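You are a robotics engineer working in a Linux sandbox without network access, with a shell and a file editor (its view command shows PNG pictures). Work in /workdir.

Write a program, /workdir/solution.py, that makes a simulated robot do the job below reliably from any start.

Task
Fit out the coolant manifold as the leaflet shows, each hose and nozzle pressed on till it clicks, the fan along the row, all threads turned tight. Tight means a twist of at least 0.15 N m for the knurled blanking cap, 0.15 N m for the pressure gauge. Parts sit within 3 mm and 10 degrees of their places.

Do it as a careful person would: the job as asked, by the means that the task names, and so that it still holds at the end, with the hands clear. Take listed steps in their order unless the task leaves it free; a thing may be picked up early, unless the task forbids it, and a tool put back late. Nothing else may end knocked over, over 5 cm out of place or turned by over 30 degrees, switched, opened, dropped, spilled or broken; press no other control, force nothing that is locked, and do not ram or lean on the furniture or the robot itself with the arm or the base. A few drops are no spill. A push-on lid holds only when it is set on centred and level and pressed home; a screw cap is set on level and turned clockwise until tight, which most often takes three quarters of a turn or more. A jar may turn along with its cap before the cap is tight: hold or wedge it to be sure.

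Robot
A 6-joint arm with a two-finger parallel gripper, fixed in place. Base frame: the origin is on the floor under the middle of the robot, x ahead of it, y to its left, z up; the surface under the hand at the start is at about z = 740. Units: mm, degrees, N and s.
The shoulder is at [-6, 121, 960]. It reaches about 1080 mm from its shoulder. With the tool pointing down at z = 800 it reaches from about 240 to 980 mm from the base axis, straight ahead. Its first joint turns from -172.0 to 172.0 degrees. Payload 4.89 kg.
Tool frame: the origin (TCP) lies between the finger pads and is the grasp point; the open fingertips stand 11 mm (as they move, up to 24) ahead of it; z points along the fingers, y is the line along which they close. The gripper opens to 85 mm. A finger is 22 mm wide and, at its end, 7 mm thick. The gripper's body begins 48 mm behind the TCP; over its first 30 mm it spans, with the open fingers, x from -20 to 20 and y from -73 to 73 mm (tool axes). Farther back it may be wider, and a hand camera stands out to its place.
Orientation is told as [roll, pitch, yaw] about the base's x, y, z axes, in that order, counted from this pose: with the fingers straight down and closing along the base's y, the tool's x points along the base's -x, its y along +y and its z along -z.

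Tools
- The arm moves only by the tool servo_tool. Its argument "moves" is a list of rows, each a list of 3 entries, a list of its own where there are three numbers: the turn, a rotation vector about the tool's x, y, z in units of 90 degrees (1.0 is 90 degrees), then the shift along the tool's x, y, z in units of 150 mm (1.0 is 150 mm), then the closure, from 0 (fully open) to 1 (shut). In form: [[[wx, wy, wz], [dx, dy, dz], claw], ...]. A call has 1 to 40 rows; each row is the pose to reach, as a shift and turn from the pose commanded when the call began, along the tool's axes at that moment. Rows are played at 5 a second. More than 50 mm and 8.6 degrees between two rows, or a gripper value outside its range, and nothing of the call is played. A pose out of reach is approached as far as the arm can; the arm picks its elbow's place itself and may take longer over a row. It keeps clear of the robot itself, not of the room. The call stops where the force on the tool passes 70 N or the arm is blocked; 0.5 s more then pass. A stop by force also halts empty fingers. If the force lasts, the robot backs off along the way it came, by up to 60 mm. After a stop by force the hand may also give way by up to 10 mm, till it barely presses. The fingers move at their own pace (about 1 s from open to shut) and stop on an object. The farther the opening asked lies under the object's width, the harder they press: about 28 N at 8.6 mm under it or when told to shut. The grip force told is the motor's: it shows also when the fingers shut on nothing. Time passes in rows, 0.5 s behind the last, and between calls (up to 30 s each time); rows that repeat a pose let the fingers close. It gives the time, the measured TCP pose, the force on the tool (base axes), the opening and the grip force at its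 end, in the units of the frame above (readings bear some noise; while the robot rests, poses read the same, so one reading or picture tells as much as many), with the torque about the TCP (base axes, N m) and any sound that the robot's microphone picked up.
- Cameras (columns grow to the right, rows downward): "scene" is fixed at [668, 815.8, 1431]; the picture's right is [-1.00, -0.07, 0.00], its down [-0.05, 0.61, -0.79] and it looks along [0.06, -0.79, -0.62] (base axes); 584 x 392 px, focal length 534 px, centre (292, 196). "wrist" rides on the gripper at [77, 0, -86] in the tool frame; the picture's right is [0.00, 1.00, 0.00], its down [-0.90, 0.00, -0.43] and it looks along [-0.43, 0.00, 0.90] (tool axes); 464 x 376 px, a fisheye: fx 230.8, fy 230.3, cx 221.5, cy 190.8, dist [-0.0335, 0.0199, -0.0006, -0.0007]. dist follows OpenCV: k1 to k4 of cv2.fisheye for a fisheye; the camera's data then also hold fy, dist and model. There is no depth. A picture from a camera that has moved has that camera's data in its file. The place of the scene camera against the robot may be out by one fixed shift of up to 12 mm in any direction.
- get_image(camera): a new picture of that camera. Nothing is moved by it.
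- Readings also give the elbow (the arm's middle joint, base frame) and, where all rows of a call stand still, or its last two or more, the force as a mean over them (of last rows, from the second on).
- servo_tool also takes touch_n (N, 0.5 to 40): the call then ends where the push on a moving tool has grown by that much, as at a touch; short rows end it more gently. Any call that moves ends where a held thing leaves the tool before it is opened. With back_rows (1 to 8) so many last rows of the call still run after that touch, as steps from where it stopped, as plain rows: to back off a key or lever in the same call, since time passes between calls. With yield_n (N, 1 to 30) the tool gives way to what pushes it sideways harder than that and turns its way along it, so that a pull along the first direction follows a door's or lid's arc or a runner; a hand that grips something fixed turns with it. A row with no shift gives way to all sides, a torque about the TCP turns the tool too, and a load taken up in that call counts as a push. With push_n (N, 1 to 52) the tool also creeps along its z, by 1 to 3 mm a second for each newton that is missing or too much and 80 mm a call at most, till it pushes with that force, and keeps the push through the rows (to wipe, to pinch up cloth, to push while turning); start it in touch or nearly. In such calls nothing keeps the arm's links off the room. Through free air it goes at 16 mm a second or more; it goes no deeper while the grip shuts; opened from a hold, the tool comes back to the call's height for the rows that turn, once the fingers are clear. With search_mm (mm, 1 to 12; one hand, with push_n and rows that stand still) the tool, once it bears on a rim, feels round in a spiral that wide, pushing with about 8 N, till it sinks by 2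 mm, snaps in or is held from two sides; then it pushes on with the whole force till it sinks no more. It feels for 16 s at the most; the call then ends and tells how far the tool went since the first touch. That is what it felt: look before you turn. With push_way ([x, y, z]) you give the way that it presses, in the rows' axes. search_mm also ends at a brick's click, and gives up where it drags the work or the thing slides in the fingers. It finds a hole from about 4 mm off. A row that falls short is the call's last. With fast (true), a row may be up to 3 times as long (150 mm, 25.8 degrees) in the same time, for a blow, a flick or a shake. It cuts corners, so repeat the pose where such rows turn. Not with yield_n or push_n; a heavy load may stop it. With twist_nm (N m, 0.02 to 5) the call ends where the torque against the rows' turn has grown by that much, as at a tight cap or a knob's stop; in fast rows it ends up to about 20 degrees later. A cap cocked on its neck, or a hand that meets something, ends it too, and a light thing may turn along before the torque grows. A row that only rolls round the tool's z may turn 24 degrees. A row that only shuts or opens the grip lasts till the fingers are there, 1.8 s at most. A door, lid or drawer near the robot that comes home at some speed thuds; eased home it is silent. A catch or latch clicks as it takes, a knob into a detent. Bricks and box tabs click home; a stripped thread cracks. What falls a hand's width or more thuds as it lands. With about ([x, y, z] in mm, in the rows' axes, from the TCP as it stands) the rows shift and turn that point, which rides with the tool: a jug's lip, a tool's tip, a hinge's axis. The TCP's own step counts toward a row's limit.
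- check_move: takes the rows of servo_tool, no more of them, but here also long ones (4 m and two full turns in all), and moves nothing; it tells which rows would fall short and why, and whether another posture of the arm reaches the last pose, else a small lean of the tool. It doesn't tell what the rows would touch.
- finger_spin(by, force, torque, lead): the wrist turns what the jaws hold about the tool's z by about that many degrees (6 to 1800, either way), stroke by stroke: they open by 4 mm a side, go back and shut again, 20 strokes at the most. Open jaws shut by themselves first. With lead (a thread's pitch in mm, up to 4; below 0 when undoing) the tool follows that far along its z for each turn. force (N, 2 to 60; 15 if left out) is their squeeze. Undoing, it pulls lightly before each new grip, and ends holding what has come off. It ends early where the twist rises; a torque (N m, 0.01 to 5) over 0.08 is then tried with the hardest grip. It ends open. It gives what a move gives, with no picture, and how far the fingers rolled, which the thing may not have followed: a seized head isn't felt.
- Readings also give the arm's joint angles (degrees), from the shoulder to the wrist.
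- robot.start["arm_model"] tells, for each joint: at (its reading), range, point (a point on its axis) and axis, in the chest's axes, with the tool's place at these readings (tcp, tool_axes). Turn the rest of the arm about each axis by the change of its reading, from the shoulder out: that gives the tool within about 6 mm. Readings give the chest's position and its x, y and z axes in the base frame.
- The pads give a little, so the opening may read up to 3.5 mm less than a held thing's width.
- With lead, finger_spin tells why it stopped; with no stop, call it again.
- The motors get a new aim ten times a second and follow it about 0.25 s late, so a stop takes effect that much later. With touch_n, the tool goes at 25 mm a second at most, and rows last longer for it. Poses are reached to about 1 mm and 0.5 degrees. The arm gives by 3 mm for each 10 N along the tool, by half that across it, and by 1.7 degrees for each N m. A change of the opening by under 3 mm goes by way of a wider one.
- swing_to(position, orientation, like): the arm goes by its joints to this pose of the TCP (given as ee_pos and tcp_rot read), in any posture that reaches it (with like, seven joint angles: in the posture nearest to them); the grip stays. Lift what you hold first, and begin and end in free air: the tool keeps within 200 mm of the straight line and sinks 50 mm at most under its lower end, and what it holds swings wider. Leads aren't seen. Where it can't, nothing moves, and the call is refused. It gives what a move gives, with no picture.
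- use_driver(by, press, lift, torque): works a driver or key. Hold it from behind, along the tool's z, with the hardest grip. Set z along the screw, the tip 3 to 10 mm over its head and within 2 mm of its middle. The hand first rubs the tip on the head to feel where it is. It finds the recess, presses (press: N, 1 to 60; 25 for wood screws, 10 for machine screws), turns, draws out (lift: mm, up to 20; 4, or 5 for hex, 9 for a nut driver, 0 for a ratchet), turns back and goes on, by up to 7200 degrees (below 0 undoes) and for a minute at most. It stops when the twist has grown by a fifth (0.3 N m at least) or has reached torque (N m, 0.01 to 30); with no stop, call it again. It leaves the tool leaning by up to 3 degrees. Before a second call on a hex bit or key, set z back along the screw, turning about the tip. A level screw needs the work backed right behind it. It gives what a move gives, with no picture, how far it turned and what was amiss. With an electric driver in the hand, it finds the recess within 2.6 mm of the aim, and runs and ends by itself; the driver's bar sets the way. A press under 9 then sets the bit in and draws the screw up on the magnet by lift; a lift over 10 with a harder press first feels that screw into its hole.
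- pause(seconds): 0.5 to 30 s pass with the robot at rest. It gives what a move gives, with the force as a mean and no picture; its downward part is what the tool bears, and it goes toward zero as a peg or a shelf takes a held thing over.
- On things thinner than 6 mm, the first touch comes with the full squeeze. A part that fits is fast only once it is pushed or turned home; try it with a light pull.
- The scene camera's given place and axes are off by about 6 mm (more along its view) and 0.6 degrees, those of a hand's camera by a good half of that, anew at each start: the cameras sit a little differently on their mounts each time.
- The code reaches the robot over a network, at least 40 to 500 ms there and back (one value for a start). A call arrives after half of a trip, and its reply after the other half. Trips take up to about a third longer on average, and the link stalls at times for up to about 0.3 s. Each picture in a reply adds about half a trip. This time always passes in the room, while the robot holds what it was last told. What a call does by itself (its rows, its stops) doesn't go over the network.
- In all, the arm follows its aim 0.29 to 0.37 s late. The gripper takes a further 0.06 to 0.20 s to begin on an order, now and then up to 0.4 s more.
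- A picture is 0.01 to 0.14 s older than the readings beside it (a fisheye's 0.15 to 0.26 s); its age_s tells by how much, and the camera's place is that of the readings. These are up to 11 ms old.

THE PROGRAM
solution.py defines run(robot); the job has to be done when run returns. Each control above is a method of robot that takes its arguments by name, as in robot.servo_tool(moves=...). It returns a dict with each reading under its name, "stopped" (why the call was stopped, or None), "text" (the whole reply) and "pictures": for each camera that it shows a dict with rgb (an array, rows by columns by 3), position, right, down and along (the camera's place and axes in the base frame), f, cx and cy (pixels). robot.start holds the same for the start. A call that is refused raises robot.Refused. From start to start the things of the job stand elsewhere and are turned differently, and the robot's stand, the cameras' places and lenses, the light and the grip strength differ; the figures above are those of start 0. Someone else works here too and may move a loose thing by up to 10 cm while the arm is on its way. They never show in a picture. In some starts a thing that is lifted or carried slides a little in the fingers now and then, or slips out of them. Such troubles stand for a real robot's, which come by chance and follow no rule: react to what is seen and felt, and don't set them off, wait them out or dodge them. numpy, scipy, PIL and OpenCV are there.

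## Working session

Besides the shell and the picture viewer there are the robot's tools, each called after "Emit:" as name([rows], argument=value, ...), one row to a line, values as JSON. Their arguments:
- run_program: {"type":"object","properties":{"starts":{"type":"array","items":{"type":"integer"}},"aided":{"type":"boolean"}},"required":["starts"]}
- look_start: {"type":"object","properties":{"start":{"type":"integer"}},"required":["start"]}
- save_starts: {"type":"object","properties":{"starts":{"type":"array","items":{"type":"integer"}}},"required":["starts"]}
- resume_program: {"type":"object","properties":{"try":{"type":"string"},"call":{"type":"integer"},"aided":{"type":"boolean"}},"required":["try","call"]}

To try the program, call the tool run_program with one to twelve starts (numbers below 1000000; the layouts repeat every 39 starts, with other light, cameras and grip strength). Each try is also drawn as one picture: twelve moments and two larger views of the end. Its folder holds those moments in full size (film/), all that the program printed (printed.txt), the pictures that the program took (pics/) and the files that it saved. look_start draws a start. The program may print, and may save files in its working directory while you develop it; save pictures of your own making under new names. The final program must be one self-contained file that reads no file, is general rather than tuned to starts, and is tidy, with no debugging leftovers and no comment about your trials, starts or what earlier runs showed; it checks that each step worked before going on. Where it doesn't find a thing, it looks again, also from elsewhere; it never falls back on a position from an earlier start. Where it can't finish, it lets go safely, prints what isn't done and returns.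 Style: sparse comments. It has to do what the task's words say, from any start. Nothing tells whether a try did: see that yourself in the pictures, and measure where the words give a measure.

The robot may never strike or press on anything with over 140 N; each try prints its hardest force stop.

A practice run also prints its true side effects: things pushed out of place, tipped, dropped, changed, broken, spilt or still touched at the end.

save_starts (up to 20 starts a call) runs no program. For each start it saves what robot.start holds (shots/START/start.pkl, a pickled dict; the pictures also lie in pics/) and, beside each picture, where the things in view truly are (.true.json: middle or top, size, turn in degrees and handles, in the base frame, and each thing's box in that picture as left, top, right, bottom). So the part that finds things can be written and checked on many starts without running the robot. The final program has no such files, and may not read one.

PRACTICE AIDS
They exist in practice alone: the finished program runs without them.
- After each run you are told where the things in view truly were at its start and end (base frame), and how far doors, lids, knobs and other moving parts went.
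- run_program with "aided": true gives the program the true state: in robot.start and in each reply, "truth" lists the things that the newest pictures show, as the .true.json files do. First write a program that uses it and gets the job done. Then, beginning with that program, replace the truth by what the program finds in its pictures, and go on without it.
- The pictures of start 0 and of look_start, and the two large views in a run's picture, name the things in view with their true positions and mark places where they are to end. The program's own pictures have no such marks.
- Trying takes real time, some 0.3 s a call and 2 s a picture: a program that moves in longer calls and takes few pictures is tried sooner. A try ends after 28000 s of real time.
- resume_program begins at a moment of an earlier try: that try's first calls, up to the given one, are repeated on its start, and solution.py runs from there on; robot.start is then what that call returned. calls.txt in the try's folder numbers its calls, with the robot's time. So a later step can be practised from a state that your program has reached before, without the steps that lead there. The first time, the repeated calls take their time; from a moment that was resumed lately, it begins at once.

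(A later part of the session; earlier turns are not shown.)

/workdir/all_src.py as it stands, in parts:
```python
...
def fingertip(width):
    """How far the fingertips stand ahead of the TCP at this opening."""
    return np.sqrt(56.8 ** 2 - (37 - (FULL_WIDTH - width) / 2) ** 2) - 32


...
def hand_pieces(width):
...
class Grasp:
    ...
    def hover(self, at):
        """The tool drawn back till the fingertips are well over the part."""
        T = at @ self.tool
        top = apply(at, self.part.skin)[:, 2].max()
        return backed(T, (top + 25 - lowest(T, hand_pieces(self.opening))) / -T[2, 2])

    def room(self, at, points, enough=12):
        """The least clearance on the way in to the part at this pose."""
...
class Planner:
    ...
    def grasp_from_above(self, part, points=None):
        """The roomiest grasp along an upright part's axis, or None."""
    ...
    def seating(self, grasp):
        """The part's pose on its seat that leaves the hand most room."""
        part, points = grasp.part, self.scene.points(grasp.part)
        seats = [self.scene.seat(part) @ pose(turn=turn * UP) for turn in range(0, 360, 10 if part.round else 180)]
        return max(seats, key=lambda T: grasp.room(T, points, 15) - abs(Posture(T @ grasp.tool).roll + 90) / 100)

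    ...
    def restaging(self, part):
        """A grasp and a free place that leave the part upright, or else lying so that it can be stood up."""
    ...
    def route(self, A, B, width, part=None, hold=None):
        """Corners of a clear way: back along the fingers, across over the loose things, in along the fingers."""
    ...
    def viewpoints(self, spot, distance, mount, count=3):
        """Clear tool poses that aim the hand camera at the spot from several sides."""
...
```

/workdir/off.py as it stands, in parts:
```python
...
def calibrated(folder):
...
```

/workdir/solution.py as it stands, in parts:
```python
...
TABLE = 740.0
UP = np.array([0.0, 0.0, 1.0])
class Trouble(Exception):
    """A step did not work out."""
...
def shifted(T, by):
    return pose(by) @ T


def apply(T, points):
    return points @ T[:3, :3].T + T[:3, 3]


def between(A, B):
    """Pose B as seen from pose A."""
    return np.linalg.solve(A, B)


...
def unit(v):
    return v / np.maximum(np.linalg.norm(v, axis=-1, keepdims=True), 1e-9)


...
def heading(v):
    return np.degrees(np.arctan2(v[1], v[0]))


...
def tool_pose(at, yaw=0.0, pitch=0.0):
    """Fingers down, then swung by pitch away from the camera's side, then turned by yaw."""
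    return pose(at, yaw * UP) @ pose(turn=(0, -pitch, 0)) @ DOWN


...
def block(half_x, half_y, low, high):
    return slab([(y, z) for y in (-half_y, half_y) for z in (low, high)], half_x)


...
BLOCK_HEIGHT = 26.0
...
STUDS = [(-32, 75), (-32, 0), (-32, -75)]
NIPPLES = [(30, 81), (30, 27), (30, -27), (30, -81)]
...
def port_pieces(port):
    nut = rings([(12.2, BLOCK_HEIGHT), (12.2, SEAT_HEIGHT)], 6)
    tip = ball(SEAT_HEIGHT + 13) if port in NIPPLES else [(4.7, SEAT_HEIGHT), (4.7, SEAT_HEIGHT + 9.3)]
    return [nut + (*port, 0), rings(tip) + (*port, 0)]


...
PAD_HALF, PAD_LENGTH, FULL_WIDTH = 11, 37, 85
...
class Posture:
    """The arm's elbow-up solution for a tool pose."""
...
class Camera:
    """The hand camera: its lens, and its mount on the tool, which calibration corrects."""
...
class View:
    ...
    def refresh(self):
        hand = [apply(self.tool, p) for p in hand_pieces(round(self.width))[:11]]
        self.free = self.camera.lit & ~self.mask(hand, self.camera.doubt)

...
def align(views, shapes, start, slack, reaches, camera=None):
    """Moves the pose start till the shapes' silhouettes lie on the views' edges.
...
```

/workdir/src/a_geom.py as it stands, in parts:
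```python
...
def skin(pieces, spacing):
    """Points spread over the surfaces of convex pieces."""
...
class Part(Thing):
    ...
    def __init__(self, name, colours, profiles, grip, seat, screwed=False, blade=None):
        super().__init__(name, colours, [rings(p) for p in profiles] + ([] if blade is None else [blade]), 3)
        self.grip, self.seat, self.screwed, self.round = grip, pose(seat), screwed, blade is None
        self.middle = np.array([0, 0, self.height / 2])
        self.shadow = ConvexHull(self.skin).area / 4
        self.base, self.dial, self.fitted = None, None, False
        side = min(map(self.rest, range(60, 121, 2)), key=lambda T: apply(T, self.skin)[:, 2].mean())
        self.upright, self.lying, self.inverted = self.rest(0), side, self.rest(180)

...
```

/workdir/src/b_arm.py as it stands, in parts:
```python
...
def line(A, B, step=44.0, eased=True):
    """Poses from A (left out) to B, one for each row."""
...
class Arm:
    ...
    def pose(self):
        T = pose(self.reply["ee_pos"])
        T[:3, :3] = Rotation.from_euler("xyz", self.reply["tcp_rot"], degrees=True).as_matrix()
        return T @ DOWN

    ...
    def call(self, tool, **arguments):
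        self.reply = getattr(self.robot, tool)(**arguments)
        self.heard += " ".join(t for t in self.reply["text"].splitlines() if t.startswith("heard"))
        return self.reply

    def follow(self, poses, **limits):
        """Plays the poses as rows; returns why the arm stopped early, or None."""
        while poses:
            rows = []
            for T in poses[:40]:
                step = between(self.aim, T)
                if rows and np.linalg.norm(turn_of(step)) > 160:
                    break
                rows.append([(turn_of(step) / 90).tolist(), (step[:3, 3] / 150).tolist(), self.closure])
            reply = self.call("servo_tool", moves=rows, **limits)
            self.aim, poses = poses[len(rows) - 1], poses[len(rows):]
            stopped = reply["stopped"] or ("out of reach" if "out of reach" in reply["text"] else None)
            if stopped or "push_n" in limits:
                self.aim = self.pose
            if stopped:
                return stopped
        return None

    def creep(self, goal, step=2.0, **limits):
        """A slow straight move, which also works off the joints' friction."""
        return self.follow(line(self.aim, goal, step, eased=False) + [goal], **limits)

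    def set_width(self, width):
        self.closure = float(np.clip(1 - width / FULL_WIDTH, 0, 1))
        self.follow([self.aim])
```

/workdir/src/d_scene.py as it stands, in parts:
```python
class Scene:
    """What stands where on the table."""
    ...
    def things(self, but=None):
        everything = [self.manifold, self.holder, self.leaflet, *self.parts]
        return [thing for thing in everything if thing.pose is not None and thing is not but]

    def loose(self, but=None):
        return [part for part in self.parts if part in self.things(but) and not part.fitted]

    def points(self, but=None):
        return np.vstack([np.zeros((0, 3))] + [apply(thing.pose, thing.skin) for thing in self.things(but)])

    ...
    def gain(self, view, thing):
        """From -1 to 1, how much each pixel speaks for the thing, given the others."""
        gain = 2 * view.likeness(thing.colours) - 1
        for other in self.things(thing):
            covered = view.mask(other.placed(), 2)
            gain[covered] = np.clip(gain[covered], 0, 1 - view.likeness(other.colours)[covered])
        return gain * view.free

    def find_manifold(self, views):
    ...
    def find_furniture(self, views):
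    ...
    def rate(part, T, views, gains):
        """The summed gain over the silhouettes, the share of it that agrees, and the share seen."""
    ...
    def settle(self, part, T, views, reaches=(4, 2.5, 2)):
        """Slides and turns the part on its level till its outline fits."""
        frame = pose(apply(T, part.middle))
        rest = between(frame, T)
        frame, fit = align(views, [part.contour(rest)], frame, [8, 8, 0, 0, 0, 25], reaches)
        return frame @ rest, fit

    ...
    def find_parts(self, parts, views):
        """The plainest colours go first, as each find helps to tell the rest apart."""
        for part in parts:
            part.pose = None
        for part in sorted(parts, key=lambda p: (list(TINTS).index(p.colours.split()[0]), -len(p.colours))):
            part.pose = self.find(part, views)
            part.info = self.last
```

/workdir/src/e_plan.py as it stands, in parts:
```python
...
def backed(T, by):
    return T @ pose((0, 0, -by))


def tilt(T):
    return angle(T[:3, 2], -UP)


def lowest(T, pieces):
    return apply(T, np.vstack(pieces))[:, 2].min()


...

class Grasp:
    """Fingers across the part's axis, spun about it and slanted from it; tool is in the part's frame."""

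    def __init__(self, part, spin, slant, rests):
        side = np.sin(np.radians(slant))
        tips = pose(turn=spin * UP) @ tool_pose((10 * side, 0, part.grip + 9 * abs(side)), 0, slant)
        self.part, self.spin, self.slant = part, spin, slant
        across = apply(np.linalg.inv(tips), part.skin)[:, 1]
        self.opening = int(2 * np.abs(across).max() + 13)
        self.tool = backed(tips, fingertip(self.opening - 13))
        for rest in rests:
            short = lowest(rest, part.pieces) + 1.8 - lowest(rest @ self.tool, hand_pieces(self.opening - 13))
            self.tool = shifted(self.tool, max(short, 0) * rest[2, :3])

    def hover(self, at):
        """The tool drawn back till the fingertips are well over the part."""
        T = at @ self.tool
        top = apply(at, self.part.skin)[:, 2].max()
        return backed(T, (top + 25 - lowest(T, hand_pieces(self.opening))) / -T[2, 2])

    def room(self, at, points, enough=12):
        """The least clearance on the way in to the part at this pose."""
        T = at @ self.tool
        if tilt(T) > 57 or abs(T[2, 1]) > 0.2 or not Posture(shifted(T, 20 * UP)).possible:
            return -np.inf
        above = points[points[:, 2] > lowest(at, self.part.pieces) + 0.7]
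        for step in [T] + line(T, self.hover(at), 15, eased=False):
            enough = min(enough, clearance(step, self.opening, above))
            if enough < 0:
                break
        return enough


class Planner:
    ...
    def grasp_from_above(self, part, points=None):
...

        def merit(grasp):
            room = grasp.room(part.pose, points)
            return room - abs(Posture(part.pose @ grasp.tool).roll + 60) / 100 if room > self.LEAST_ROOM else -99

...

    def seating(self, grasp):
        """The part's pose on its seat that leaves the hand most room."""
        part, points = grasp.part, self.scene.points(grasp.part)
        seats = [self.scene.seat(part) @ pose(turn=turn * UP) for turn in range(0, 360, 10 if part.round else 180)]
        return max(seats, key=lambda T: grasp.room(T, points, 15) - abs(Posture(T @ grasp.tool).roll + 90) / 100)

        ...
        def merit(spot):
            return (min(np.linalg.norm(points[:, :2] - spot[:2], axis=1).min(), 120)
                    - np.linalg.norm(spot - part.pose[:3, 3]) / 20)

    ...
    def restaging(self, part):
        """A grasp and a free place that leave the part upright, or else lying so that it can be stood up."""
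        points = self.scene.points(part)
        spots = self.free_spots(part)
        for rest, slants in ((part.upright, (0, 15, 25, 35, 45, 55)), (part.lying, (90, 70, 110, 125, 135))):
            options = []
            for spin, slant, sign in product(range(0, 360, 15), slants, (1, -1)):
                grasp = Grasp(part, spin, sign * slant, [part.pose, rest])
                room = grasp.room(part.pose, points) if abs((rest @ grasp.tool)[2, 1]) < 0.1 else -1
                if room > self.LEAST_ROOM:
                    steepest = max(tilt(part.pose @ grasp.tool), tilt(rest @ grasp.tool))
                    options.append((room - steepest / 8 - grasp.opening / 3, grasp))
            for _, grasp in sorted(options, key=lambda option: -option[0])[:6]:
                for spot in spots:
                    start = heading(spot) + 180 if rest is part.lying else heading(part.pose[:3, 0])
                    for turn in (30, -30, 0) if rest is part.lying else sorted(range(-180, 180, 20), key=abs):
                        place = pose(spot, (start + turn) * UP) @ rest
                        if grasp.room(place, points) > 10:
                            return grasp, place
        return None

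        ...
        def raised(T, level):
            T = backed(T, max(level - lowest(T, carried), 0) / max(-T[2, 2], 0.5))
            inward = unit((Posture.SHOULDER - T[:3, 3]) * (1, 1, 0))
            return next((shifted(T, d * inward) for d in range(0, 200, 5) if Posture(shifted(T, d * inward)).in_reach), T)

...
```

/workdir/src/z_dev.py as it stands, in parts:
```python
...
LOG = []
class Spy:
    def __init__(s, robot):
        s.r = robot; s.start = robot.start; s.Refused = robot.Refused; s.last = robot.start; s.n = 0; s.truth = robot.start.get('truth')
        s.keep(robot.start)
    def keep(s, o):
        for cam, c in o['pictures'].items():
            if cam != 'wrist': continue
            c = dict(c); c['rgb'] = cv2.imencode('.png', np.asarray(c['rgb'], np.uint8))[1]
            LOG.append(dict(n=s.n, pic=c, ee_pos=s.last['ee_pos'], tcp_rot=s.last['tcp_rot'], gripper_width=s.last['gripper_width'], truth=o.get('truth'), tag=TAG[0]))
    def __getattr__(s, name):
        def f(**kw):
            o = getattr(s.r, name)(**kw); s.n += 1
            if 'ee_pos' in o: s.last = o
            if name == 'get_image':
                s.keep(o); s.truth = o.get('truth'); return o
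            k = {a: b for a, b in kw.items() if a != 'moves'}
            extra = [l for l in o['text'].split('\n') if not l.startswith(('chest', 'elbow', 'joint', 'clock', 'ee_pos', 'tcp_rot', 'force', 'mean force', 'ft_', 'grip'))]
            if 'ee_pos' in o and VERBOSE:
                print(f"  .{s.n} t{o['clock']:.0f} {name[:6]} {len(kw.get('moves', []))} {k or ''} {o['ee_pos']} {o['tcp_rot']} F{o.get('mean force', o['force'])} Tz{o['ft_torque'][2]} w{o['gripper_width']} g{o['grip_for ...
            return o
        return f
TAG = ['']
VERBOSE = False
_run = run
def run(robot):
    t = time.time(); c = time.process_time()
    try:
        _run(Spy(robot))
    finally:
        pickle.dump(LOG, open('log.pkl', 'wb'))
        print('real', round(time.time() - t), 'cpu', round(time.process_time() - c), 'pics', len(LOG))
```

```bash
cd /workdir; cat > src/f_job.py <<'E'
# ---------------------------------------------------------------- the job

class Lost(Trouble):
    """A part is not where it was thought to be."""


class Job:
    def __init__(self, robot):
        self.robot, self.arm, self.scene = robot, Arm(robot), Scene()
        self.planner = Planner(self.scene)
        self.camera = Camera(robot.start["pictures"]["wrist"], self.arm.pose)
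        self.held, self.hold = None, None

    # ---- moving and looking

    def travel(self, goal):
        corners = self.planner.route(self.arm.aim, goal, round(self.arm.width), self.held, self.hold)
        rows = [T for a, b in zip(corners, corners[1:]) if not np.allclose(a, b) for T in line(a, b) + [b]]
        self.check(self.arm.follow(rows + [goal]))

    def check(self, stopped):
        if self.held and self.arm.width < 8:
            raise Lost(f"the {self.held.name} left the fingers")
        if stopped:
            raise Trouble(f"the arm stopped: {stopped}")

    def look(self, T=None):
        if T is not None:
            self.travel(T)
        picture = self.robot.get_image(camera="wrist")["pictures"]["wrist"]
        return View(self.camera, picture, self.arm.pose, self.arm.width)

    def look_round(self, spot, distance=330, count=3):
        return [self.look(T) for T in self.planner.viewpoints(spot, distance, self.camera.mount, count)]

    def survey(self):
        """Finds the manifold, calibrates the camera on it, then finds everything else."""
        scene, views = self.scene, []
        self.arm.set_width(FULL_WIDTH)
        for y in (0, -280, 280):
            views.append(self.look(tool_pose((680, y, 1060), 0, 15)))
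            scene.find_manifold(views)
            if scene.manifold.pose is not None:
                break
        else:
            raise Trouble("the manifold was not found")
        x, y, _ = scene.manifold.pose[:3, 3]
        for dy, yaw, pitch in ((-130, -50, 10), (-40, -150, 0), (130, 50, 10), (40, 140, 0)):
            views.append(self.look(tool_pose((min(x - 55, 820), y + dy, 1030), yaw, pitch)))
        face = [[block(51, 109, BLOCK_HEIGHT, BLOCK_HEIGHT)]]
        T, _ = align(views, face, scene.manifold.pose, [30, 30, 0, 0, 0, 10], (12, 8, 4, 2), self.camera)
        scene.manifold.pose = T
        scene.find_furniture(views)
        views += [self.look(tool_pose((x, y, TABLE + height), yaw, pitch))
                  for height, yaw, pitch in ((155, 115, 0), (170, 0, 20), (155, -125, 0))]
        self.camera.doubt = 4
        for view in views:
            view.refresh()
        shapes = face + [port_pieces(port) for port in STUDS + NIPPLES]
        scene.manifold.pose, fit = align(views, shapes, T, [5, 5, 0, 0, 0, 3], (4, 2, 2), self.camera)
        if fit < 0.6:
            raise Trouble("the manifold could not be measured")
        scene.find_parts(scene.parts, views)
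        self.search([part for part in scene.parts if part.pose is None])

    def search(self, parts):
        """Looks round the parts' last places, then over the whole table."""
        spots = [part.pose[:3, 3] for part in parts if part.pose is not None]
        spots += [(x, y, TABLE) for x, y in ((620, 0), (650, -330), (920, -300), (950, 0), (920, 300), (650, 330))]
        for part in parts:
            part.pose = None
        for spot in spots if parts else []:
            self.arm.set_width(FULL_WIDTH)
            views = self.look_round(np.array([spot[0], spot[1], TABLE]))
            if views:
                self.scene.find_parts(parts, views)
            parts = [part for part in parts if part.pose is None]
            if not parts:
                return

    # ---- picking

    def pick(self, grasp):
        part, arm, scene = grasp.part, self.arm, self.scene
        arm.set_width(FULL_WIDTH)
        view = self.look(grasp.hover(part.pose))
        moved = scene.missing(view)
        if moved:
            self.search(moved)
            raise Trouble("something was moved")
        part.pose = scene.confirm(part, view)
        goal = part.pose @ grasp.tool
        arm.set_width(grasp.opening)
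        arm.approach(goal, touch_n=6)
        self.check(arm.stopped)
        part.pose = scene.confirm(part, self.look())
        arm.set_width(0)
        self.held, self.hold = part, between(arm.pose, part.pose)
        TAG[0] = 'closed'; self.look()
        self.check(None)
        self.check(arm.creep(shifted(arm.aim, 18 * UP), 6))
        TAG[0] = 'lifted'; self.look(); TAG[0] = ''

    def release(self, grasp, at):
        self.arm.aim = self.arm.pose
        self.arm.set_width(grasp.opening)
        grasp.part.pose, self.held = at, None
        self.check(self.arm.follow(line(self.arm.aim, grasp.hover(at), 20)))

    def bring(self, at, above):
        """Carries the held part to just over a pose; returns the tool's pose for it."""
        goal = at @ np.linalg.inv(self.hold)
        self.travel(shifted(goal, (above + 20) * UP))
        self.check(self.arm.approach(shifted(goal, above * UP)))
        TAG[0] = 'brought'; self.look(); TAG[0] = ''
        return goal

    def restage(self, part):
        """Sets a part down where, and as, it can be gripped from above."""
        plan = self.planner.restaging(part)
        if plan is None:
            raise Trouble(f"the {part.name} cannot be gripped")
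        grasp, place = plan
        self.pick(grasp)
        goal = self.bring(place, 8)
        self.arm.creep(shifted(goal, -6 * UP), 1.2, touch_n=2.5)
        self.release(grasp, self.arm.pose @ self.hold)
        part.pose = place
        self.search([part])

    # ---- fitting

    def press_on(self, part, goal):
        arm = self.arm
        arm.heard = ""
        arm.creep(shifted(goal, -2 * UP), 1.5, touch_n=3)
        arm.follow([arm.aim] * 5, push_n=20, search_mm=4)
        if "snap" not in arm.heard:
            raise Trouble(f"the {part.name} did not click")
        if not arm.creep(shifted(arm.aim, 14 * UP), 1.5, touch_n=5):
            raise Trouble(f"the {part.name} came off")

    def screw_on(self, part, goal):
        arm = self.arm
        arm.creep(shifted(goal, -2 * UP), 1.5, touch_n=3)
        arm.follow([arm.aim] * 3, push_n=6)
        for _ in range(4):
            reply = arm.call("finger_spin", by=720, force=20, torque=0.25, lead=1.0)
            if "rose to the torque" in reply["text"]:
                return
        raise Trouble(f"the {part.name} did not get tight")

    def fit(self, part):
        grasp = self.planner.grasp_from_above(part)
        if grasp is None:
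            self.restage(part)
            return
        self.pick(grasp)
        seat = self.planner.seating(grasp)
        goal = self.bring(seat, 18)
        (self.screw_on if part.screwed else self.press_on)(part, goal)
        seat = seat @ pose(turn=heading(between(goal, self.arm.pose)[:3, 0]) * -UP) if part.screwed else seat
        self.release(grasp, seat)
        part.fitted = True

    def work(self):
        self.survey()
        for part in self.scene.parts:
            if self.planner.grasp_from_above(part, np.zeros((0, 3))) is None:
                self.restage(part)
        for part in self.scene.parts:
            for attempt in range(4):
                try:
                    print("==", part.name)
                    self.fit(part)
                except Lost as trouble:
                    print(trouble)
                    part.pose = self.arm.pose @ self.hold if self.held else part.pose
                    self.held = None
                    self.search([part])
                except Trouble as trouble:
                    print(trouble)
                    if self.held:
                        raise
                if part.fitted:
                    break
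        self.look(tool_pose((620, self.scene.manifold.pose[1, 3], 1000), 0, 15))


def run(robot):
    job = Job(robot)
    JOB.append(job)
    job.work()


E
python - <<'E'
s=open('src/d_scene.py').read()
s=s.rstrip('\n')+'''

    def missing(self, view):
        """The loose parts whose places show plainly without them."""
        rated = [(part, *self.rate(part, part.pose, [view], [self.gain(view, part)])) for part in self.loose()]
        return [part for part, total, agreement, seen in rated if total < -20 and agreement < -0.2 and seen > 0.5]

    def confirm(self, part, view):
        """The part's exact pose in a close view."""
        T, fit = self.settle(part, part.pose, [view], (6, 4, 2))
        _, agreement, seen = self.rate(part, T, [view], [self.gain(view, part)])
        print(f"   confirm {part.name} fit {fit:.2f} agree {agreement:.2f} seen {seen:.2f} shift {(T[:3,3]-part.pose[:3,3]).round(1)} err {ERR(part, T)}")
        if fit < 0.4 or agreement < 0:
            raise Lost(f"the {part.name} is not where it was")
        return T


'''
s=s.replace("            part.info = self.last\n","            part.info = getattr(self, 'last', None)\n")
open('src/d_scene.py','w').write(s)
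s=open('src/b_arm.py').read()
s=s.replace('''            if stopped or "push_n" in limits:''','''            self.stopped = stopped
            if stopped or "push_n" in limits:''')
s=s.replace('''    def set_width(self, width):
        self.closure = float(np.clip(1 - width / FULL_WIDTH, 0, 1))
        self.follow([self.aim])
''','''    def approach(self, goal, **limits):
        """Comes straight in, slowly at the end, so as to stand exactly at the goal."""
        near = shifted(goal, unit(self.aim[:3, 3] - goal[:3, 3]) * 10)
        return self.follow(line(self.aim, near, 10, eased=False) + line(near, goal, 2, eased=False) + [goal], **limits)

    def set_width(self, width):
        closure = float(np.clip(1 - width / FULL_WIDTH, 0, 1))
        if closure != self.closure:
            self.closure = closure
            self.follow([self.aim])
''')
open('src/b_arm.py','w').write(s)
s=open('src/z_dev.py').read()
s=s.replace("TAG = ['']\n","""TAG = ['']; JOB = []; SPY = []
def true_of(part, at):
    c = [t for t in SPY[0].truth or [] if t['name'] == part.name or ('cap' in part.name and 'cap' in t['name'])]
    return min(c, key=lambda t: np.linalg.norm(at - t['centre'])) if c else None
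def ERR(part, T):
    m = apply(T, part.middle); t = true_of(part, m)
    return t and ((m - t['centre']).round(1), t['tilt'])
""").replace("        s.keep(robot.start)\n","        SPY.append(s); s.keep(robot.start)\n")
s=s.replace("tag=TAG[0]))","tag=TAG[0], **(dict(held=JOB[0].held and JOB[0].held.name, hold=JOB[0].hold, mount=JOB[0].camera.mount, poses={t.name: t.pose for t in JOB[0].scene.things()}) if JOB else {})))")
s=s.replace("s.truth = o.get('truth'); return o","""s.truth = o.get('truth')
                if JOB and JOB[0].held: print('   in hand', TAG[0], 'pic', len(LOG) - 1, ERR(JOB[0].held, JOB[0].arm.pose @ JOB[0].hold))
                return o""")
s=s.replace("VERBOSE = False","VERBOSE = True")
open('src/z_dev.py','w').write(s)
E
cat > mk.sh <<'E'
cd /workdir; cat src/[a-z]_*.py > solution.py; python -c "import solution"
E
sh mk.sh
cat > t3.py <<'E'
from off import *
for f in sorted(glob.glob(sys.argv[1])):
    L, cam, V, M = calibrated(f)
    sc = Scene(); sc.manifold.pose = M; sc.find_furniture(V[1:6]); sc.find_parts(sc.parts, V[1:6])
    pl = Planner(sc); out=[]; t=time.time()
    for p in sc.parts:
        g = pl.grasp_from_above(p, np.zeros((0,3)))
        if g is None:
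            r = pl.restaging(p)
            if r is None: out.append(p.name+' NO PLAN'); continue
            g, place = r
            out.append(f'[{p.name} slant {g.slant} room {g.room(p.pose, sc.points(p)):.0f} roll {Posture(p.pose@g.tool).roll:.0f} -> {place[:3,3].round()} up {place[2,2]:.0f} roll {Posture(place@g.tool).roll:.0f}]')
            hold=np.linalg.inv(g.tool)
            try: pl.route(shifted(p.pose@g.tool,18*UP), shifted(place@g.tool,28*UP), 24, p, hold)
            except Trouble: out.append('NO ROUTE')
            p.pose = place
    for p in sc.parts:
        g = pl.grasp_from_above(p)
        if g is None: out.append(p.name+' BLOCKED'); p.pose = sc.seat(p); p.fitted=True; continue
        s = pl.seating(g)
        try: c = pl.route(shifted(p.pose@g.tool,18*UP), shifted(s@g.tool,38*UP), 24, p, np.linalg.inv(g.tool))
        except Trouble: out.append('NO ROUTE')
        out.append(f"{g.room(p.pose, sc.points(p)):.0f}/{g.room(s, sc.points(p),15):.0f}" + ('via' if len(c)>4 else ''))
        p.pose = s; p.fitted=True
    print(f[-7:], f'{time.time()-t:.0f}s', ' '.join(out))
E
python t3.py 'runs/01[01]_start*'
```

```text
_start0 6s [fan nozzle slant -15 room 12 roll -168 -> [ 760. -320.  740.] up 1 roll 167] 12/15 12/14 12/14 12/15 12/11 12/11 12/11 12/11 12/11 12/15 12/9
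_start1 5s 12/15 12/14 12/14 12/15 12/11 12/11 12/11 12/11 12/11 12/15 12/9
start20 6s [right blanking cap slant -35 room 12 roll 168 -> [ 600. -360.  740.] up 1 roll 153] [fan nozzle slant -15 room 12 roll -119 -> [ 520. -240.  740.] up 1 roll -128] 12/15 12/14 12/14 12/15 12/11 7/11 12/11 12/11 12/11 12/15 12/10
_start4 6s [left blanking cap slant -15 room 12 roll -155 -> [600. 320. 740.] up 1 roll -142] 12/15 12/14 12/14 12/15 12/11 11/11 12/11 12/11 12/11 12/15 12/9
start10 5s [five-link hose slant 15 room 12 roll 24 -> [680. 360. 740.] up 1 roll 44] 12/15 left blanking cap BLOCKED 12/14 12/15 12/11 12/11 12/11 12/11 wide nozzle BLOCKED 12/15 12/10
_start2 4s 12/15 9/14 12/14 12/15 12/11 12/11 12/11 12/11 12/11 12/15 fine nozzle BLOCKED
start21 7s [five-link hose slant -15 room 12 roll 158 -> [720. 240. 740.] up 1 roll 160] [four-link hose slant 90 room 12 roll -69 -> [659. 393. 752.] up 0 roll 142] [wide nozzle slant 15 room 12 roll -26 -> [ 720. -240.  740.] up 1 roll -54] [fine nozzle slant -15 room 12 roll 134 -> [ 760. -360.  740.] up 1 roll 124] 12/15 12/14 12/14 12/15 12/11 four-link hose BLOCKED 12/11 12/11 12/11 11/15 12/9
start22 6s [fan nozzle slant -25 room 12 roll -167 -> [ 600. -360.  740.] up 1 roll -160] 12/15 12/14 12/14 12/15 12/11 12/11 12/11 12/11 12/11 12/15 12/9
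start28 5s three-link hose NO PLAN 12/15 12/14 12/14 12/15 three-link hose BLOCKED 12/11 12/11 12/11 12/10 12/15 12/10
_start3 6s [five-link hose slant -15 room 12 roll 170 -> [640. 280. 740.] up 1 roll -165] 12/15 12/14 12/14 12/15 three-link hose BLOCKED 12/11 12/11 12/11 12/11 12/15 12/9
start36 7s [pressure gauge slant -35 room 12 roll -163 -> [ 640. -120.  740.] up 1 roll -150] [wide nozzle slant 15 room 12 roll -17 -> [ 640. -360.  740.] up 1 roll -28] [bell nozzle slant 15 room 12 roll -11 -> [640. 120. 740.] up 1 roll -2] 12/15 12/14 12/14 12/15 12/11 12/11 12/11 12/11 12/11 12/15 fine nozzle BLOCKED
_start5 6s 12/15 12/14 12/14 12/15 11/11 12/11 12/11 12/11 12/11 12/15 12/9
_start6 7s [left blanking cap slant 15 room 12 roll -5 -> [ 760. -360.  740.] up 1 roll -30] [three-link hose slant 15 room 12 roll 26 -> [600. 360. 740.] up 1 roll 33] 12/15 12/14 12/14 12/15 12/11 12/11 12/11 12/11 12/11 12/15 12/10
_start7 5s 12/15 12/14 12/14 12/15 12/11 4/11 12/11 5/11 12/11 8/15 12/9
_start8 5s [fan nozzle slant -15 room 12 roll -121 -> [ 680. -200.  740.] up 1 roll -128] 12/15 12/14 12/14 12/15 12/11 12/11 12/11 12/10 12/11 12/15 12/10
_start9 4s 11/15 12/14 4/14 12/15 12/11 12/11 12/10 fan nozzle BLOCKED 12/11 12/15 12/10
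```

```bash
cd /workdir; python - <<'E'
s=open('src/e_plan.py').read()
i=s.index('class Grasp:'); j=s.index('    def hover(')
s=s[:i]+'''class Grasp:
    """Fingers across a part's axis: spun about it, slanted from it, set off to one side or raised.

    tool is the tool's pose in the part's frame; the fingers stay off the level in each of the rests.
    """

    def __init__(self, part, spin, slant=0, offset=0, rise=0, rests=()):
        side = np.sin(np.radians(slant))
        tips = pose(turn=spin * UP) @ tool_pose((10 * side + offset, 0, part.grip + 9 * abs(side) + rise), 0, slant)
        local = apply(np.linalg.inv(tips), part.skin)
        between_pads = (local[:, 2] < 3) & (np.abs(local[:, 0]) < PAD_HALF + 3)
        self.part, self.slant = part, slant
        self.width = round(2 * np.abs(local[between_pads, 1]).max(initial=5))
        self.opening = self.width + 12
        self.tool = backed(tips, fingertip(self.width))
        self.awkward = abs(offset) / 2 + rise / 12 + self.width / 3
        for rest in rests:
            short = lowest(rest, part.pieces) + 1.8 - lowest(rest @ self.tool, hand_pieces(self.width))
            self.tool = shifted(self.tool, max(short, 0) * rest[2, :3])

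'''+s[j:]
i=s.index('        def merit(grasp):'); j=s.index('    def seating(')
s=s[:i]+'''        spins = range(0, 360, 10) if part.round else (90, 270)
        rated = []
        for spin, offset in product(spins, [0] if part.screwed else [0, 4, -4]):
            grasp = Grasp(part, spin, offset=offset)
            room = grasp.room(part.pose, points)
            if room > self.LEAST_ROOM:
                rated.append((room - grasp.awkward - abs(Posture(part.pose @ grasp.tool).roll + 60) / 100, grasp))
        return max(rated, key=lambda r: r[0])[1] if rated else None

'''+s[j:]
i=s.index('        for rest, slants in'); j=s.index('            for _, grasp in sorted(')
s=s[:i]+'''        rises = {0, max(part.height - part.grip - 14, 0)}
        for rest, slants in ((part.upright, (0, 15, 25, 35, 45, 55)), (part.lying, (90, 70, 110, 125, 135))):
            options = []
            for spin, slant in product(range(0, 360, 15), {*slants, *(-s for s in slants)}):
                plain = Grasp(part, spin, slant)
                ends = [at @ plain.tool for at in (part.pose, rest)]
                steepest = max(map(tilt, ends))
                if steepest > 57 or max(abs(T[2, 1]) for T in ends) > 0.2:
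                    continue
                for offset, rise in product((0, 4, -4) if slant == 0 else [0], rises):
                    grasp = Grasp(part, spin, slant, offset, rise, [part.pose, rest])
                    room = grasp.room(part.pose, points)
                    if room > self.LEAST_ROOM:
                        options.append((room - steepest / 8 - grasp.awkward, grasp))
'''+s[j:]
s=s.replace("        if tilt(T) > 57 or abs(T[2, 1]) > 0.2 or not Posture","        if not Posture")
open('src/e_plan.py','w').write(s)
s=open('t3.py').read()
s=s.replace("        if g is None: out.append(p.name+' BLOCKED'); p.pose","""        if g is None:
            r = pl.restaging(p)
            if r: out.append(f'({p.name} slant {r[0].slant} w {r[0].width} room {r[0].room(p.pose, sc.points(p)):.0f} up {r[1][2,2]:.0f})'); p.pose=r[1]; g = pl.grasp_from_above(p)
        if g is None: out.append(p.name+' BLOCKED'); p.pose""").replace(""" roll {Posture(p.pose@g.tool).roll:.0f} -> {place[:3,3].round()}""","").replace(" roll {Posture(place@g.tool).roll:.0f}","").replace("""f"{g.room(p.pose, sc.points(p)):.0f}/{g.room(s, sc.points(p),15):.0f}" ""","""f"{g.room(p.pose, sc.points(p)):.0f}" """)
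open('t3.py','w').write(s)
E
python t3.py 'runs/01[01]_start*'
```

```text
_start0 10s [fan nozzle slant 15 room 12 up 1] 12 12 12 12 12 12 12 12 12 12 12
_start1 9s 12 12 12 12 12 12 12 12 12 12 12
start20 12s [right blanking cap slant -35 room 12 up 1] [fan nozzle slant -15 room 12 up 1] 12 12 12 12 12 7 12 12 12 12 12
_start4 11s [left blanking cap slant -15 room 12 up 1] 12 12 12 12 12 10 12 12 12 12 12
start10 12s [five-link hose slant 15 room 12 up 1] 12 left blanking cap BLOCKED 12 12 12 12 12 12 5 12 12
_start2 11s 12 9 12 12 12 12 12 12 12 12 (fine nozzle slant -15 w 11 room 7 up 1) 12
start21 11s [four-link hose slant 90 room 12 up 0] [wide nozzle slant 15 room 12 up 1] [fine nozzle slant -15 room 12 up 1] 12 12 12 12 12 (four-link hose slant -45 w 23 room 12 up 1) 12 12 12 12 11 12
start22 10s [fan nozzle slant -25 room 12 up 1] 12 12 12 12 12 12 12 12 12 12 12
start28 9s [three-link hose slant -110 room 5 up 0] 12 12 12 12 (three-link hose slant -45 w 23 room 12 up 1) 12 12 12 12 12 12 12
_start3 10s [five-link hose slant -15 room 12 up 1] 12 12 12 12 5 12 12 12 12 12 12
start36 12s [pressure gauge slant -35 room 12 up 1] [wide nozzle slant 15 room 12 up 1] [bell nozzle slant 15 room 12 up 1] 12 12 12 12 12 12 12 12 12 12 (fine nozzle slant 0 w 12 room 10 up 1) 12
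_start5 8s 12 12 12 12 11 12 12 12 12 12 12
_start6 8s [left blanking cap slant 15 room 12 up 1] 12 12 12 12 12 12 12 12 12 12 12
_start7 9s 12 12 12 12 12 4 12 7 12 8 12
_start8 9s [fan nozzle slant -15 room 12 up 1] 12 12 12 12 12 12 12 12 12 12 12
_start9 10s 11 12 4 12 12 12 12 (fan nozzle slant 0 w 24 room 12 up 1) 12 12 12 12
```

```bash
cd /workdir; python - <<'E'
s=open('src/e_plan.py').read()
s=s.replace("product((0, 4, -4) if slant == 0 else [0], rises)","product((0, 4, -4), rises)")
s=s.replace("self.awkward = abs(offset) / 2 + rise / 12 + self.width / 3","self.awkward = abs(offset) / 2 + rise / 12 + abs(self.width - part.width) / 2")
open('src/e_plan.py','w').write(s)
s=open('src/a_geom.py').read()
s=s.replace("        self.shadow = ","        self.width, self.shadow = np.ptp(self.skin[:, 0]), ")
open('src/a_geom.py','w').write(s)
s=open('src/z_dev.py').read()
s=s.replace("_run = run\n","""TRACE = []
_print = print
def print(*a):
    TRACE.append(' '.join(map(str, a)).replace('array', '').replace('np.float64', ''))
_run = run
""").replace("        print('real'","        open('trace.txt', 'w').write('\\n'.join(TRACE) + '\\n')\n        _print(' / '.join(t[:150] for t in TRACE if not t.startswith((' ', '=='))))\n        _print('real'")
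open('src/z_dev.py','w').write(s)
E
sh mk.sh
```

```text
(no output)
```

Emit:
run_program(starts=[0,1], aided=true)

```text
start 0: the program crashed; ended at 292 s after 114 calls; force stops 0; side effects: none; picture: runs/012_start0/film.png
truly, at the start (base frame, mm): three-link hose middle [919.0, 86.0, 770.0], turned -97.0 degrees; wide nozzle middle [661.0, 20.0, 755.0], turned -51.0 degrees; five-link hose middle [785.0, 219.0, 798.0], turned -112.0 degrees; fan nozzle middle [982.0, -47.0, 760.0], turned -7.0 degrees; two-link hose middle [874.0, 353.0, 762.0], turned 68.0 degrees; fine nozzle middle [915.0, -102.0, 762.0], turned -5.0 degrees; four-link hose middle [625.0, 119.0, 778.0], turned -140.0 degrees; bell nozzle middle [908.0, -192.0, 756.0], turned -160.0 degrees; knurled blanking cap middle [694.0, -39.0, 747.0], turned 149.0 degrees; knurled blanking cap middle [620.0, -195.0, 747.0], turned 155.0 degrees; pressure gauge middle [718.0, -154.0, 754.0], turned -107.0 degrees; hose holder middle [769.0, 258.0, 751.0], turned -112.0 degrees
truly, at the end (base frame, mm): three-link hose middle [919.0, 86.0, 770.0], turned -97.0 degrees; wide nozzle middle [661.0, 20.0, 755.0], turned -51.0 degrees; five-link hose middle [785.0, 219.0, 798.0], turned -112.0 degrees; two-link hose middle [874.0, 353.0, 762.0], turned 68.0 degrees; fine nozzle middle [915.0, -102.0, 762.0], turned -5.0 degrees; four-link hose middle [625.0, 119.0, 778.0], turned -140.0 degrees; bell nozzle middle [908.0, -192.0, 756.0], turned -160.0 degrees; knurled blanking cap middle [694.0, -39.0, 747.0], turned 149.0 degrees; knurled blanking cap middle [620.0, -195.0, 747.0], turned 155.0 degrees; pressure gauge middle [779.0, -30.0, 780.0], turned -70.0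 degrees; hose holder middle [769.0, 258.0, 751.0], turned -112.0 degrees
the pressure gauge left the fingers / the pressure gauge left the fingers
real 234 cpu 33 pics 48
Traceback (most recent call last):
  File "solution.py", line 1189, in run
    _run(Spy(robot))
    ~~~~^^^^^^^^^^^^
  File "solution.py", line 1142, in run
    job.work()
    ~~~~~~~~^^
  File "solution.py", line 1124, in work
    self.fit(part)
    ~~~~~~~~^^^^^^
  File "solution.py", line 1103, in fit
    grasp = self.planner.grasp_from_above(part)
  File "solution.py", line 852, in grasp_from_above
    if part.pose[2, 2] < 0.99:
       ~~~~~~~~~^^^^^^
TypeError: 'NoneType' object is not subscriptable

start 1: the program crashed; ended at 458 s after 73 calls; force stops 0; side effects: none; picture: runs/012_start1/film.png
truly, at the start (base frame, mm): three-link hose middle [699.0, 220.0, 770.0], turned -170.0 degrees; wide nozzle middle [537.0, -58.0, 755.0], turned 163.0 degrees; five-link hose middle [895.0, 295.0, 798.0], turned -58.0 degrees; fan nozzle middle [899.0, -218.0, 760.0], turned -17.0 degrees; two-link hose middle [584.0, 109.0, 762.0], turned -17.0 degrees; fine nozzle middle [884.0, 31.0, 762.0], turned 150.0 degrees; four-link hose middle [902.0, 149.0, 778.0], turned -8.0 degrees; bell nozzle middle [588.0, 30.0, 756.0], turned 44.0 degrees; knurled blanking cap middle [843.0, -148.0, 747.0], turned 69.0 degrees; knurled blanking cap middle [684.0, 38.0, 747.0], turned 5.0 degrees; pressure gauge middle [916.0, -29.0, 754.0], turned -110.0 degrees
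truly, at the end (base frame, mm): three-link hose middle [699.0, 220.0, 770.0], turned -170.0 degrees; wide nozzle middle [537.0, -58.0, 755.0], turned 163.0 degrees; five-link hose middle [895.0, 295.0, 798.0], turned -58.0 degrees; two-link hose middle [584.0, 109.0, 762.0], turned -17.0 degrees; fine nozzle middle [884.0, 31.0, 762.0], turned 150.0 degrees; four-link hose middle [902.0, 149.0, 778.0], turned -8.0 degrees; bell nozzle middle [588.0, 30.0, 756.0], turned 44.0 degrees; knurled blanking cap middle [843.0, -148.0, 747.0], turned 69.0 degrees; knurled blanking cap middle [758.0, 132.0, 790.0], turned 163.0 degrees; pressure gauge middle [758.0, 60.0, 789.0], turned -68.0 degrees; hose holder middle [854.0, 304.0, 751.0], turned -58.0 degrees; leaflet middle [1098.0, -13.0, 873.0], turned -93.0 degrees
the left blanking cap left the fingers / the left blanking cap did not get tight
real 341 cpu 22 pics 26
Traceback (most recent call last):
  File "solution.py", line 1189, in run
    _run(Spy(robot))
    ~~~~^^^^^^^^^^^^
  File "solution.py", line 1142, in run
    job.work()
    ~~~~~~~~^^
  File "solution.py", line 1124, in work
    self.fit(part)
    ~~~~~~~~^^^^^^
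  File "solution.py", line 1110, in fit
    (self.screw_on if part.screwed else self.press_on)(part, goal)
    ~~~~~~~~~~~~~~~~~~~~~~~~~~~~~~~~~~~~~~~~~~~~~~~~~~^^^^^^^^^^^^
  File "solution.py", line 1100, in screw_on
    raise Trouble(f"the {part.name} did not get tight")
<run_path>.Trouble: the left blanking cap did not get tight
```

```bash
cd /workdir; sed -n '9,200p' runs/012_start1/trace.txt | cut -c1-260
```

```text
  .16 t48 servo_ 27  [789.8, 55.0, 894.9] [0.0, -0.2, -124.7] F[0.01, -0.05, -0.26] Tz0.01 w85.3 g0.1 
== pressure gauge
  .18 t69 servo_ 25  [911.0, -24.9, 843.7] [0.2, 0.1, 33.9] F[0.2, 0.8, 0.5] Tz0.0 w85.3 g0.1 
  .19 t72 servo_ 8  [915.1, -28.7, 814.8] [0.2, 0.1, 39.8] F[0.26, -0.24, -0.01] Tz0.02 w85.3 g0.0 
   confirm pressure gauge fit 1.00 agree 0.93 seen 0.94 shift [0.5 0.2 0. ] err (([-0.3,  0.6,  0.5]), 0)
  .21 t75 servo_ 1  [915.1, -28.7, 814.8] [0.2, 0.1, 39.8] F[0.1, -0.04, -0.09] Tz-0.02 w52.2 g0.0 
  .22 t78 servo_ 10 {'touch_n': 6} [915.2, -28.4, 774.6] [0.2, 0.1, 42.8] F[-0.3, 0.5, -0.2] Tz-0.01 w52.2 g0.1 
   confirm pressure gauge fit 1.00 agree 0.89 seen 0.92 shift [0.3 0.1 0. ] err (([-0. ,  0.8,  0.5]), 0)
  .24 t81 servo_ 1  [915.3, -28.5, 774.9] [0.2, 0.1, 42.8] F[0.06, -0.16, 0.33] Tz-0.02 w39.5 g33.6 
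   in hand closed pic 11 (([ 1. , -0.2, -0.5]), 0)
  .26 t83 servo_ 4  [915.5, -28.3, 792.7] [0.2, 0.1, 42.8] F[0.3, -0.5, -0.9] Tz-0.02 w39.5 g33.1 
   in hand lifted pic 12 (([ 0.2, -0. ,  0.3]), 0)
  .28 t88 servo_ 17  [757.7, 59.5, 846.8] [0.2, 0.1, 78.4] F[0.18, 0.12, -0.41] Tz0.04 w39.5 g33.1 
  .29 t91 servo_ 7  [757.2, 59.5, 826.6] [0.2, 0.1, 78.4] F[0.2, 0.1, -0.8] Tz0.0 w39.5 g33.5 
   in hand brought pic 13 (([0.6, 0.1, 0.2]), 0)
  .31 t94 servo_ 15 {'touch_n': 3} [758.1, 59.7, 814.6] [0.2, 0.1, 78.4] F[0.5, -0.3, -0.5] Tz0.01 w39.5 g33.0 stopped in row 10: the force on the tool changed by as much as was asked; the commanded pose now lies on the row's line, as far along as the tool got
  .32 t96 servo_ 3 {'push_n': 6} [758.0, 59.7, 814.6] [0.2, 0.1, 78.4] F[1.38, 1.28, 4.16] Tz-0.01 w39.5 g33.2 
  .33 t140 finger 0 {'by': 720, 'force': 20, 'torque': 0.25, 'lead': 1.0} [757.8, 59.6, 811.7] [0.4, 0.4, -101.2] F[-0.1, -0.03, 0.12] Tz-0.01 w58.2 g0.2 fingers rolled: 720.0 | strokes: 5
  .34 t179 finger 0 {'by': 720, 'force': 20, 'torque': 0.25, 'lead': 1.0} [757.7, 59.7, 810.5] [0.7, -0.2, -49.6] F[0.07, 0.05, 0.1] Tz-0.01 w58.6 g0.0 fingers rolled: 340.0 | strokes: 4 | stopped: the twist at the wrist rose to the torque asked for
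  .35 t181 servo_ 1  [757.8, 59.7, 810.5] [0.7, -0.2, -49.6] F[0.05, -0.02, 0.15] Tz0.0 w52.9 g0.1 
  .36 t183 servo_ 4  [758.2, 59.9, 849.6] [0.2, -0.2, -48.1] F[-0.9, 0.1, -0.5] Tz-0.01 w52.9 g0.0 
== left blanking cap
  .37 t185 servo_ 1  [758.2, 59.9, 849.8] [0.2, -0.2, -48.1] F[0.19, 0.21, -0.25] Tz-0.03 w85.3 g0.2 
  .38 t191 servo_ 27  [683.2, 37.8, 803.3] [-0.1, -0.1, 54.7] F[0.26, -0.22, -0.44] Tz0.01 w85.3 g0.0 
   confirm left blanking cap fit 0.81 agree 0.96 seen 0.89 shift [0.4 0.  0. ] err (([-0.3,  0.1,  0.5]), 0)
  .40 t194 servo_ 1  [683.2, 37.9, 803.4] [-0.1, -0.1, 54.7] F[0.01, 0.2, -0.19] Tz-0.01 w36.5 g0.0 
  .41 t197 servo_ 10 {'touch_n': 6} [683.8, 38.3, 767.7] [0.1, 0.0, 51.4] F[-0.4, 0.0, 0.1] Tz-0.03 w36.5 g0.0 
   confirm left blanking cap fit 0.77 agree 0.94 seen 0.99 shift [ 0.1 -0.   0. ] err (([-0.2,  0.1,  0.5]), 0)
  .43 t200 servo_ 1  [683.8, 38.4, 767.8] [0.1, 0.0, 51.4] F[-0.05, 0.15, 0.14] Tz0.01 w23.9 g33.7 
   in hand closed pic 16 (([ 0.8,  0.1, -0.5]), 0)
  .45 t202 servo_ 4  [684.1, 37.6, 786.0] [0.1, -0.1, 51.4] F[-0.2, -0.2, 0.2] Tz-0.04 w23.9 g33.9 
   in hand lifted pic 17 (([0.2, 0.3, 0.7]), 0)
  .47 t205 servo_ 19  [690.8, 48.0, 858.6] [0.0, -0.1, 56.1] F[-1.0, 0.0, 0.5] Tz-0.02 w0.0 g27.1 stopped in row 9: the held thing left the tool; the commanded pose is now the measured one
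the left blanking cap left the fingers
  .48 t208 servo_ 1  [690.8, 47.5, 858.7] [0.0, -0.1, 56.2] F[-0.15, -0.19, 0.16] Tz-0.01 w85.3 g0.0 
  .49 t214 servo_ 26  [707.8, 107.9, 943.8] [0.0, -0.2, -102.4] F[0.2, 0.2, 0.7] Tz-0.02 w85.3 g0.2 
  .50 t216 servo_ 4  [707.9, 108.9, 946.0] [0.0, -0.2, -105.9] F[-0.21, 0.01, -0.16] Tz-0.01 w85.3 g0.0 
  .52 t222 servo_ 21  [627.3, 42.3, 945.6] [0.1, 0.0, 4.1] F[0.0, -0.16, -0.23] Tz0.01 w85.3 g0.0 
  .54 t227 servo_ 21  [718.1, -11.3, 945.9] [0.2, 0.0, 113.9] F[0.14, -0.03, 0.28] Tz0.01 w85.3 g0.0 
== left blanking cap
  .56 t234 servo_ 24  [634.0, 77.2, 803.4] [0.0, 0.2, 5.6] F[-0.35, 0.01, -0.48] Tz-0.02 w85.3 g0.1 
   confirm left blanking cap fit 0.93 agree 0.69 seen 0.94 shift [1.1 0.  0. ] err (([1.3, 0.2, 0.5]), 180)
  .58 t237 servo_ 1  [634.0, 77.2, 803.4] [0.0, 0.2, 5.6] F[0.12, 0.11, 0.15] Tz0.0 w36.2 g0.0 
  .59 t241 servo_ 10 {'touch_n': 6} [635.3, 78.7, 767.3] [0.2, -0.1, 9.1] F[-0.8, 0.0, -0.2] Tz0.04 w36.2 g0.0 
   confirm left blanking cap fit 0.92 agree 0.52 seen 0.97 shift [0.1 0.3 0. ] err (([1.3, 0.5, 0.5]), 180)
  .61 t243 servo_ 1  [635.3, 78.7, 767.5] [0.2, -0.1, 9.1] F[-0.05, 0.18, 0.2] Tz0.0 w24.6 g34.1 
   in hand closed pic 23 (([ 1.3,  1.5, -0.5]), 180)
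  .63 t245 servo_ 4  [635.1, 78.5, 785.8] [0.2, -0.1, 9.1] F[-0.6, -0.1, -0.1] Tz0.02 w24.6 g34.0 
   in hand lifted pic 24 (([ 1.1,  0.3, -0.2]), 180)
  .65 t252 servo_ 24  [758.8, 134.7, 839.0] [0.2, 0.1, 88.5] F[0.22, 0.07, -0.84] Tz0.01 w24.6 g34.1 
  .66 t254 servo_ 7  [758.6, 134.8, 819.6] [0.2, 0.1, 88.5] F[-0.9, -1.2, -0.4] Tz-0.02 w24.6 g34.1 
   in hand brought pic 25 (([-1.2,  0.9, -0.4]), 180)
  .68 t257 servo_ 15 {'touch_n': 3} [758.8, 134.9, 810.6] [0.2, 0.1, 88.5] F[0.2, 0.2, 0.6] Tz0.0 w24.6 g34.2 stopped in row 9: the force on the tool changed by as much as was asked; the commanded pose now lies on the row's line, as far along as the tool got
  .69 t259 servo_ 3 {'push_n': 6} [758.8, 134.9, 810.5] [0.1, 0.1, 88.5] F[-1.31, -0.3, 5.1] Tz0.04 w24.6 g33.6 
  .70 t302 finger 0 {'by': 720, 'force': 20, 'torque': 0.25, 'lead': 1.0} [758.6, 132.9, 810.0] [-0.1, 0.7, -91.8] F[0.06, 0.22, 0.05] Tz0.01 w37.7 g0.1 fingers rolled: 720.0 | strokes: 5
  .71 t354 finger 0 {'by': 720, 'force': 20, 'torque': 0.25, 'lead': 1.0} [758.5, 131.8, 810.0] [0.5, 0.9, -92.3] F[0.0, 0.07, -0.07] Tz0.0 w37.7 g0.1 fingers rolled: 720.0 | strokes: 5
  .72 t406 finger 0 {'by': 720, 'force': 20, 'torque': 0.25, 'lead': 1.0} [758.3, 131.1, 811.0] [0.5, 1.8, -92.7] F[0.08, 0.0, -0.12] Tz0.01 w37.0 g0.1 fingers rolled: 720.0 | strokes: 5
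  .73 t458 finger 0 {'by': 720, 'force': 20, 'torque': 0.25, 'lead': 1.0} [758.2, 131.0, 811.0] [0.3, 1.8, -92.8] F[-0.08, 0.06, 0.33] Tz0.04 w37.0 g0.1 fingers rolled: 720.0 | strokes: 5
the left blanking cap did not get tight
```

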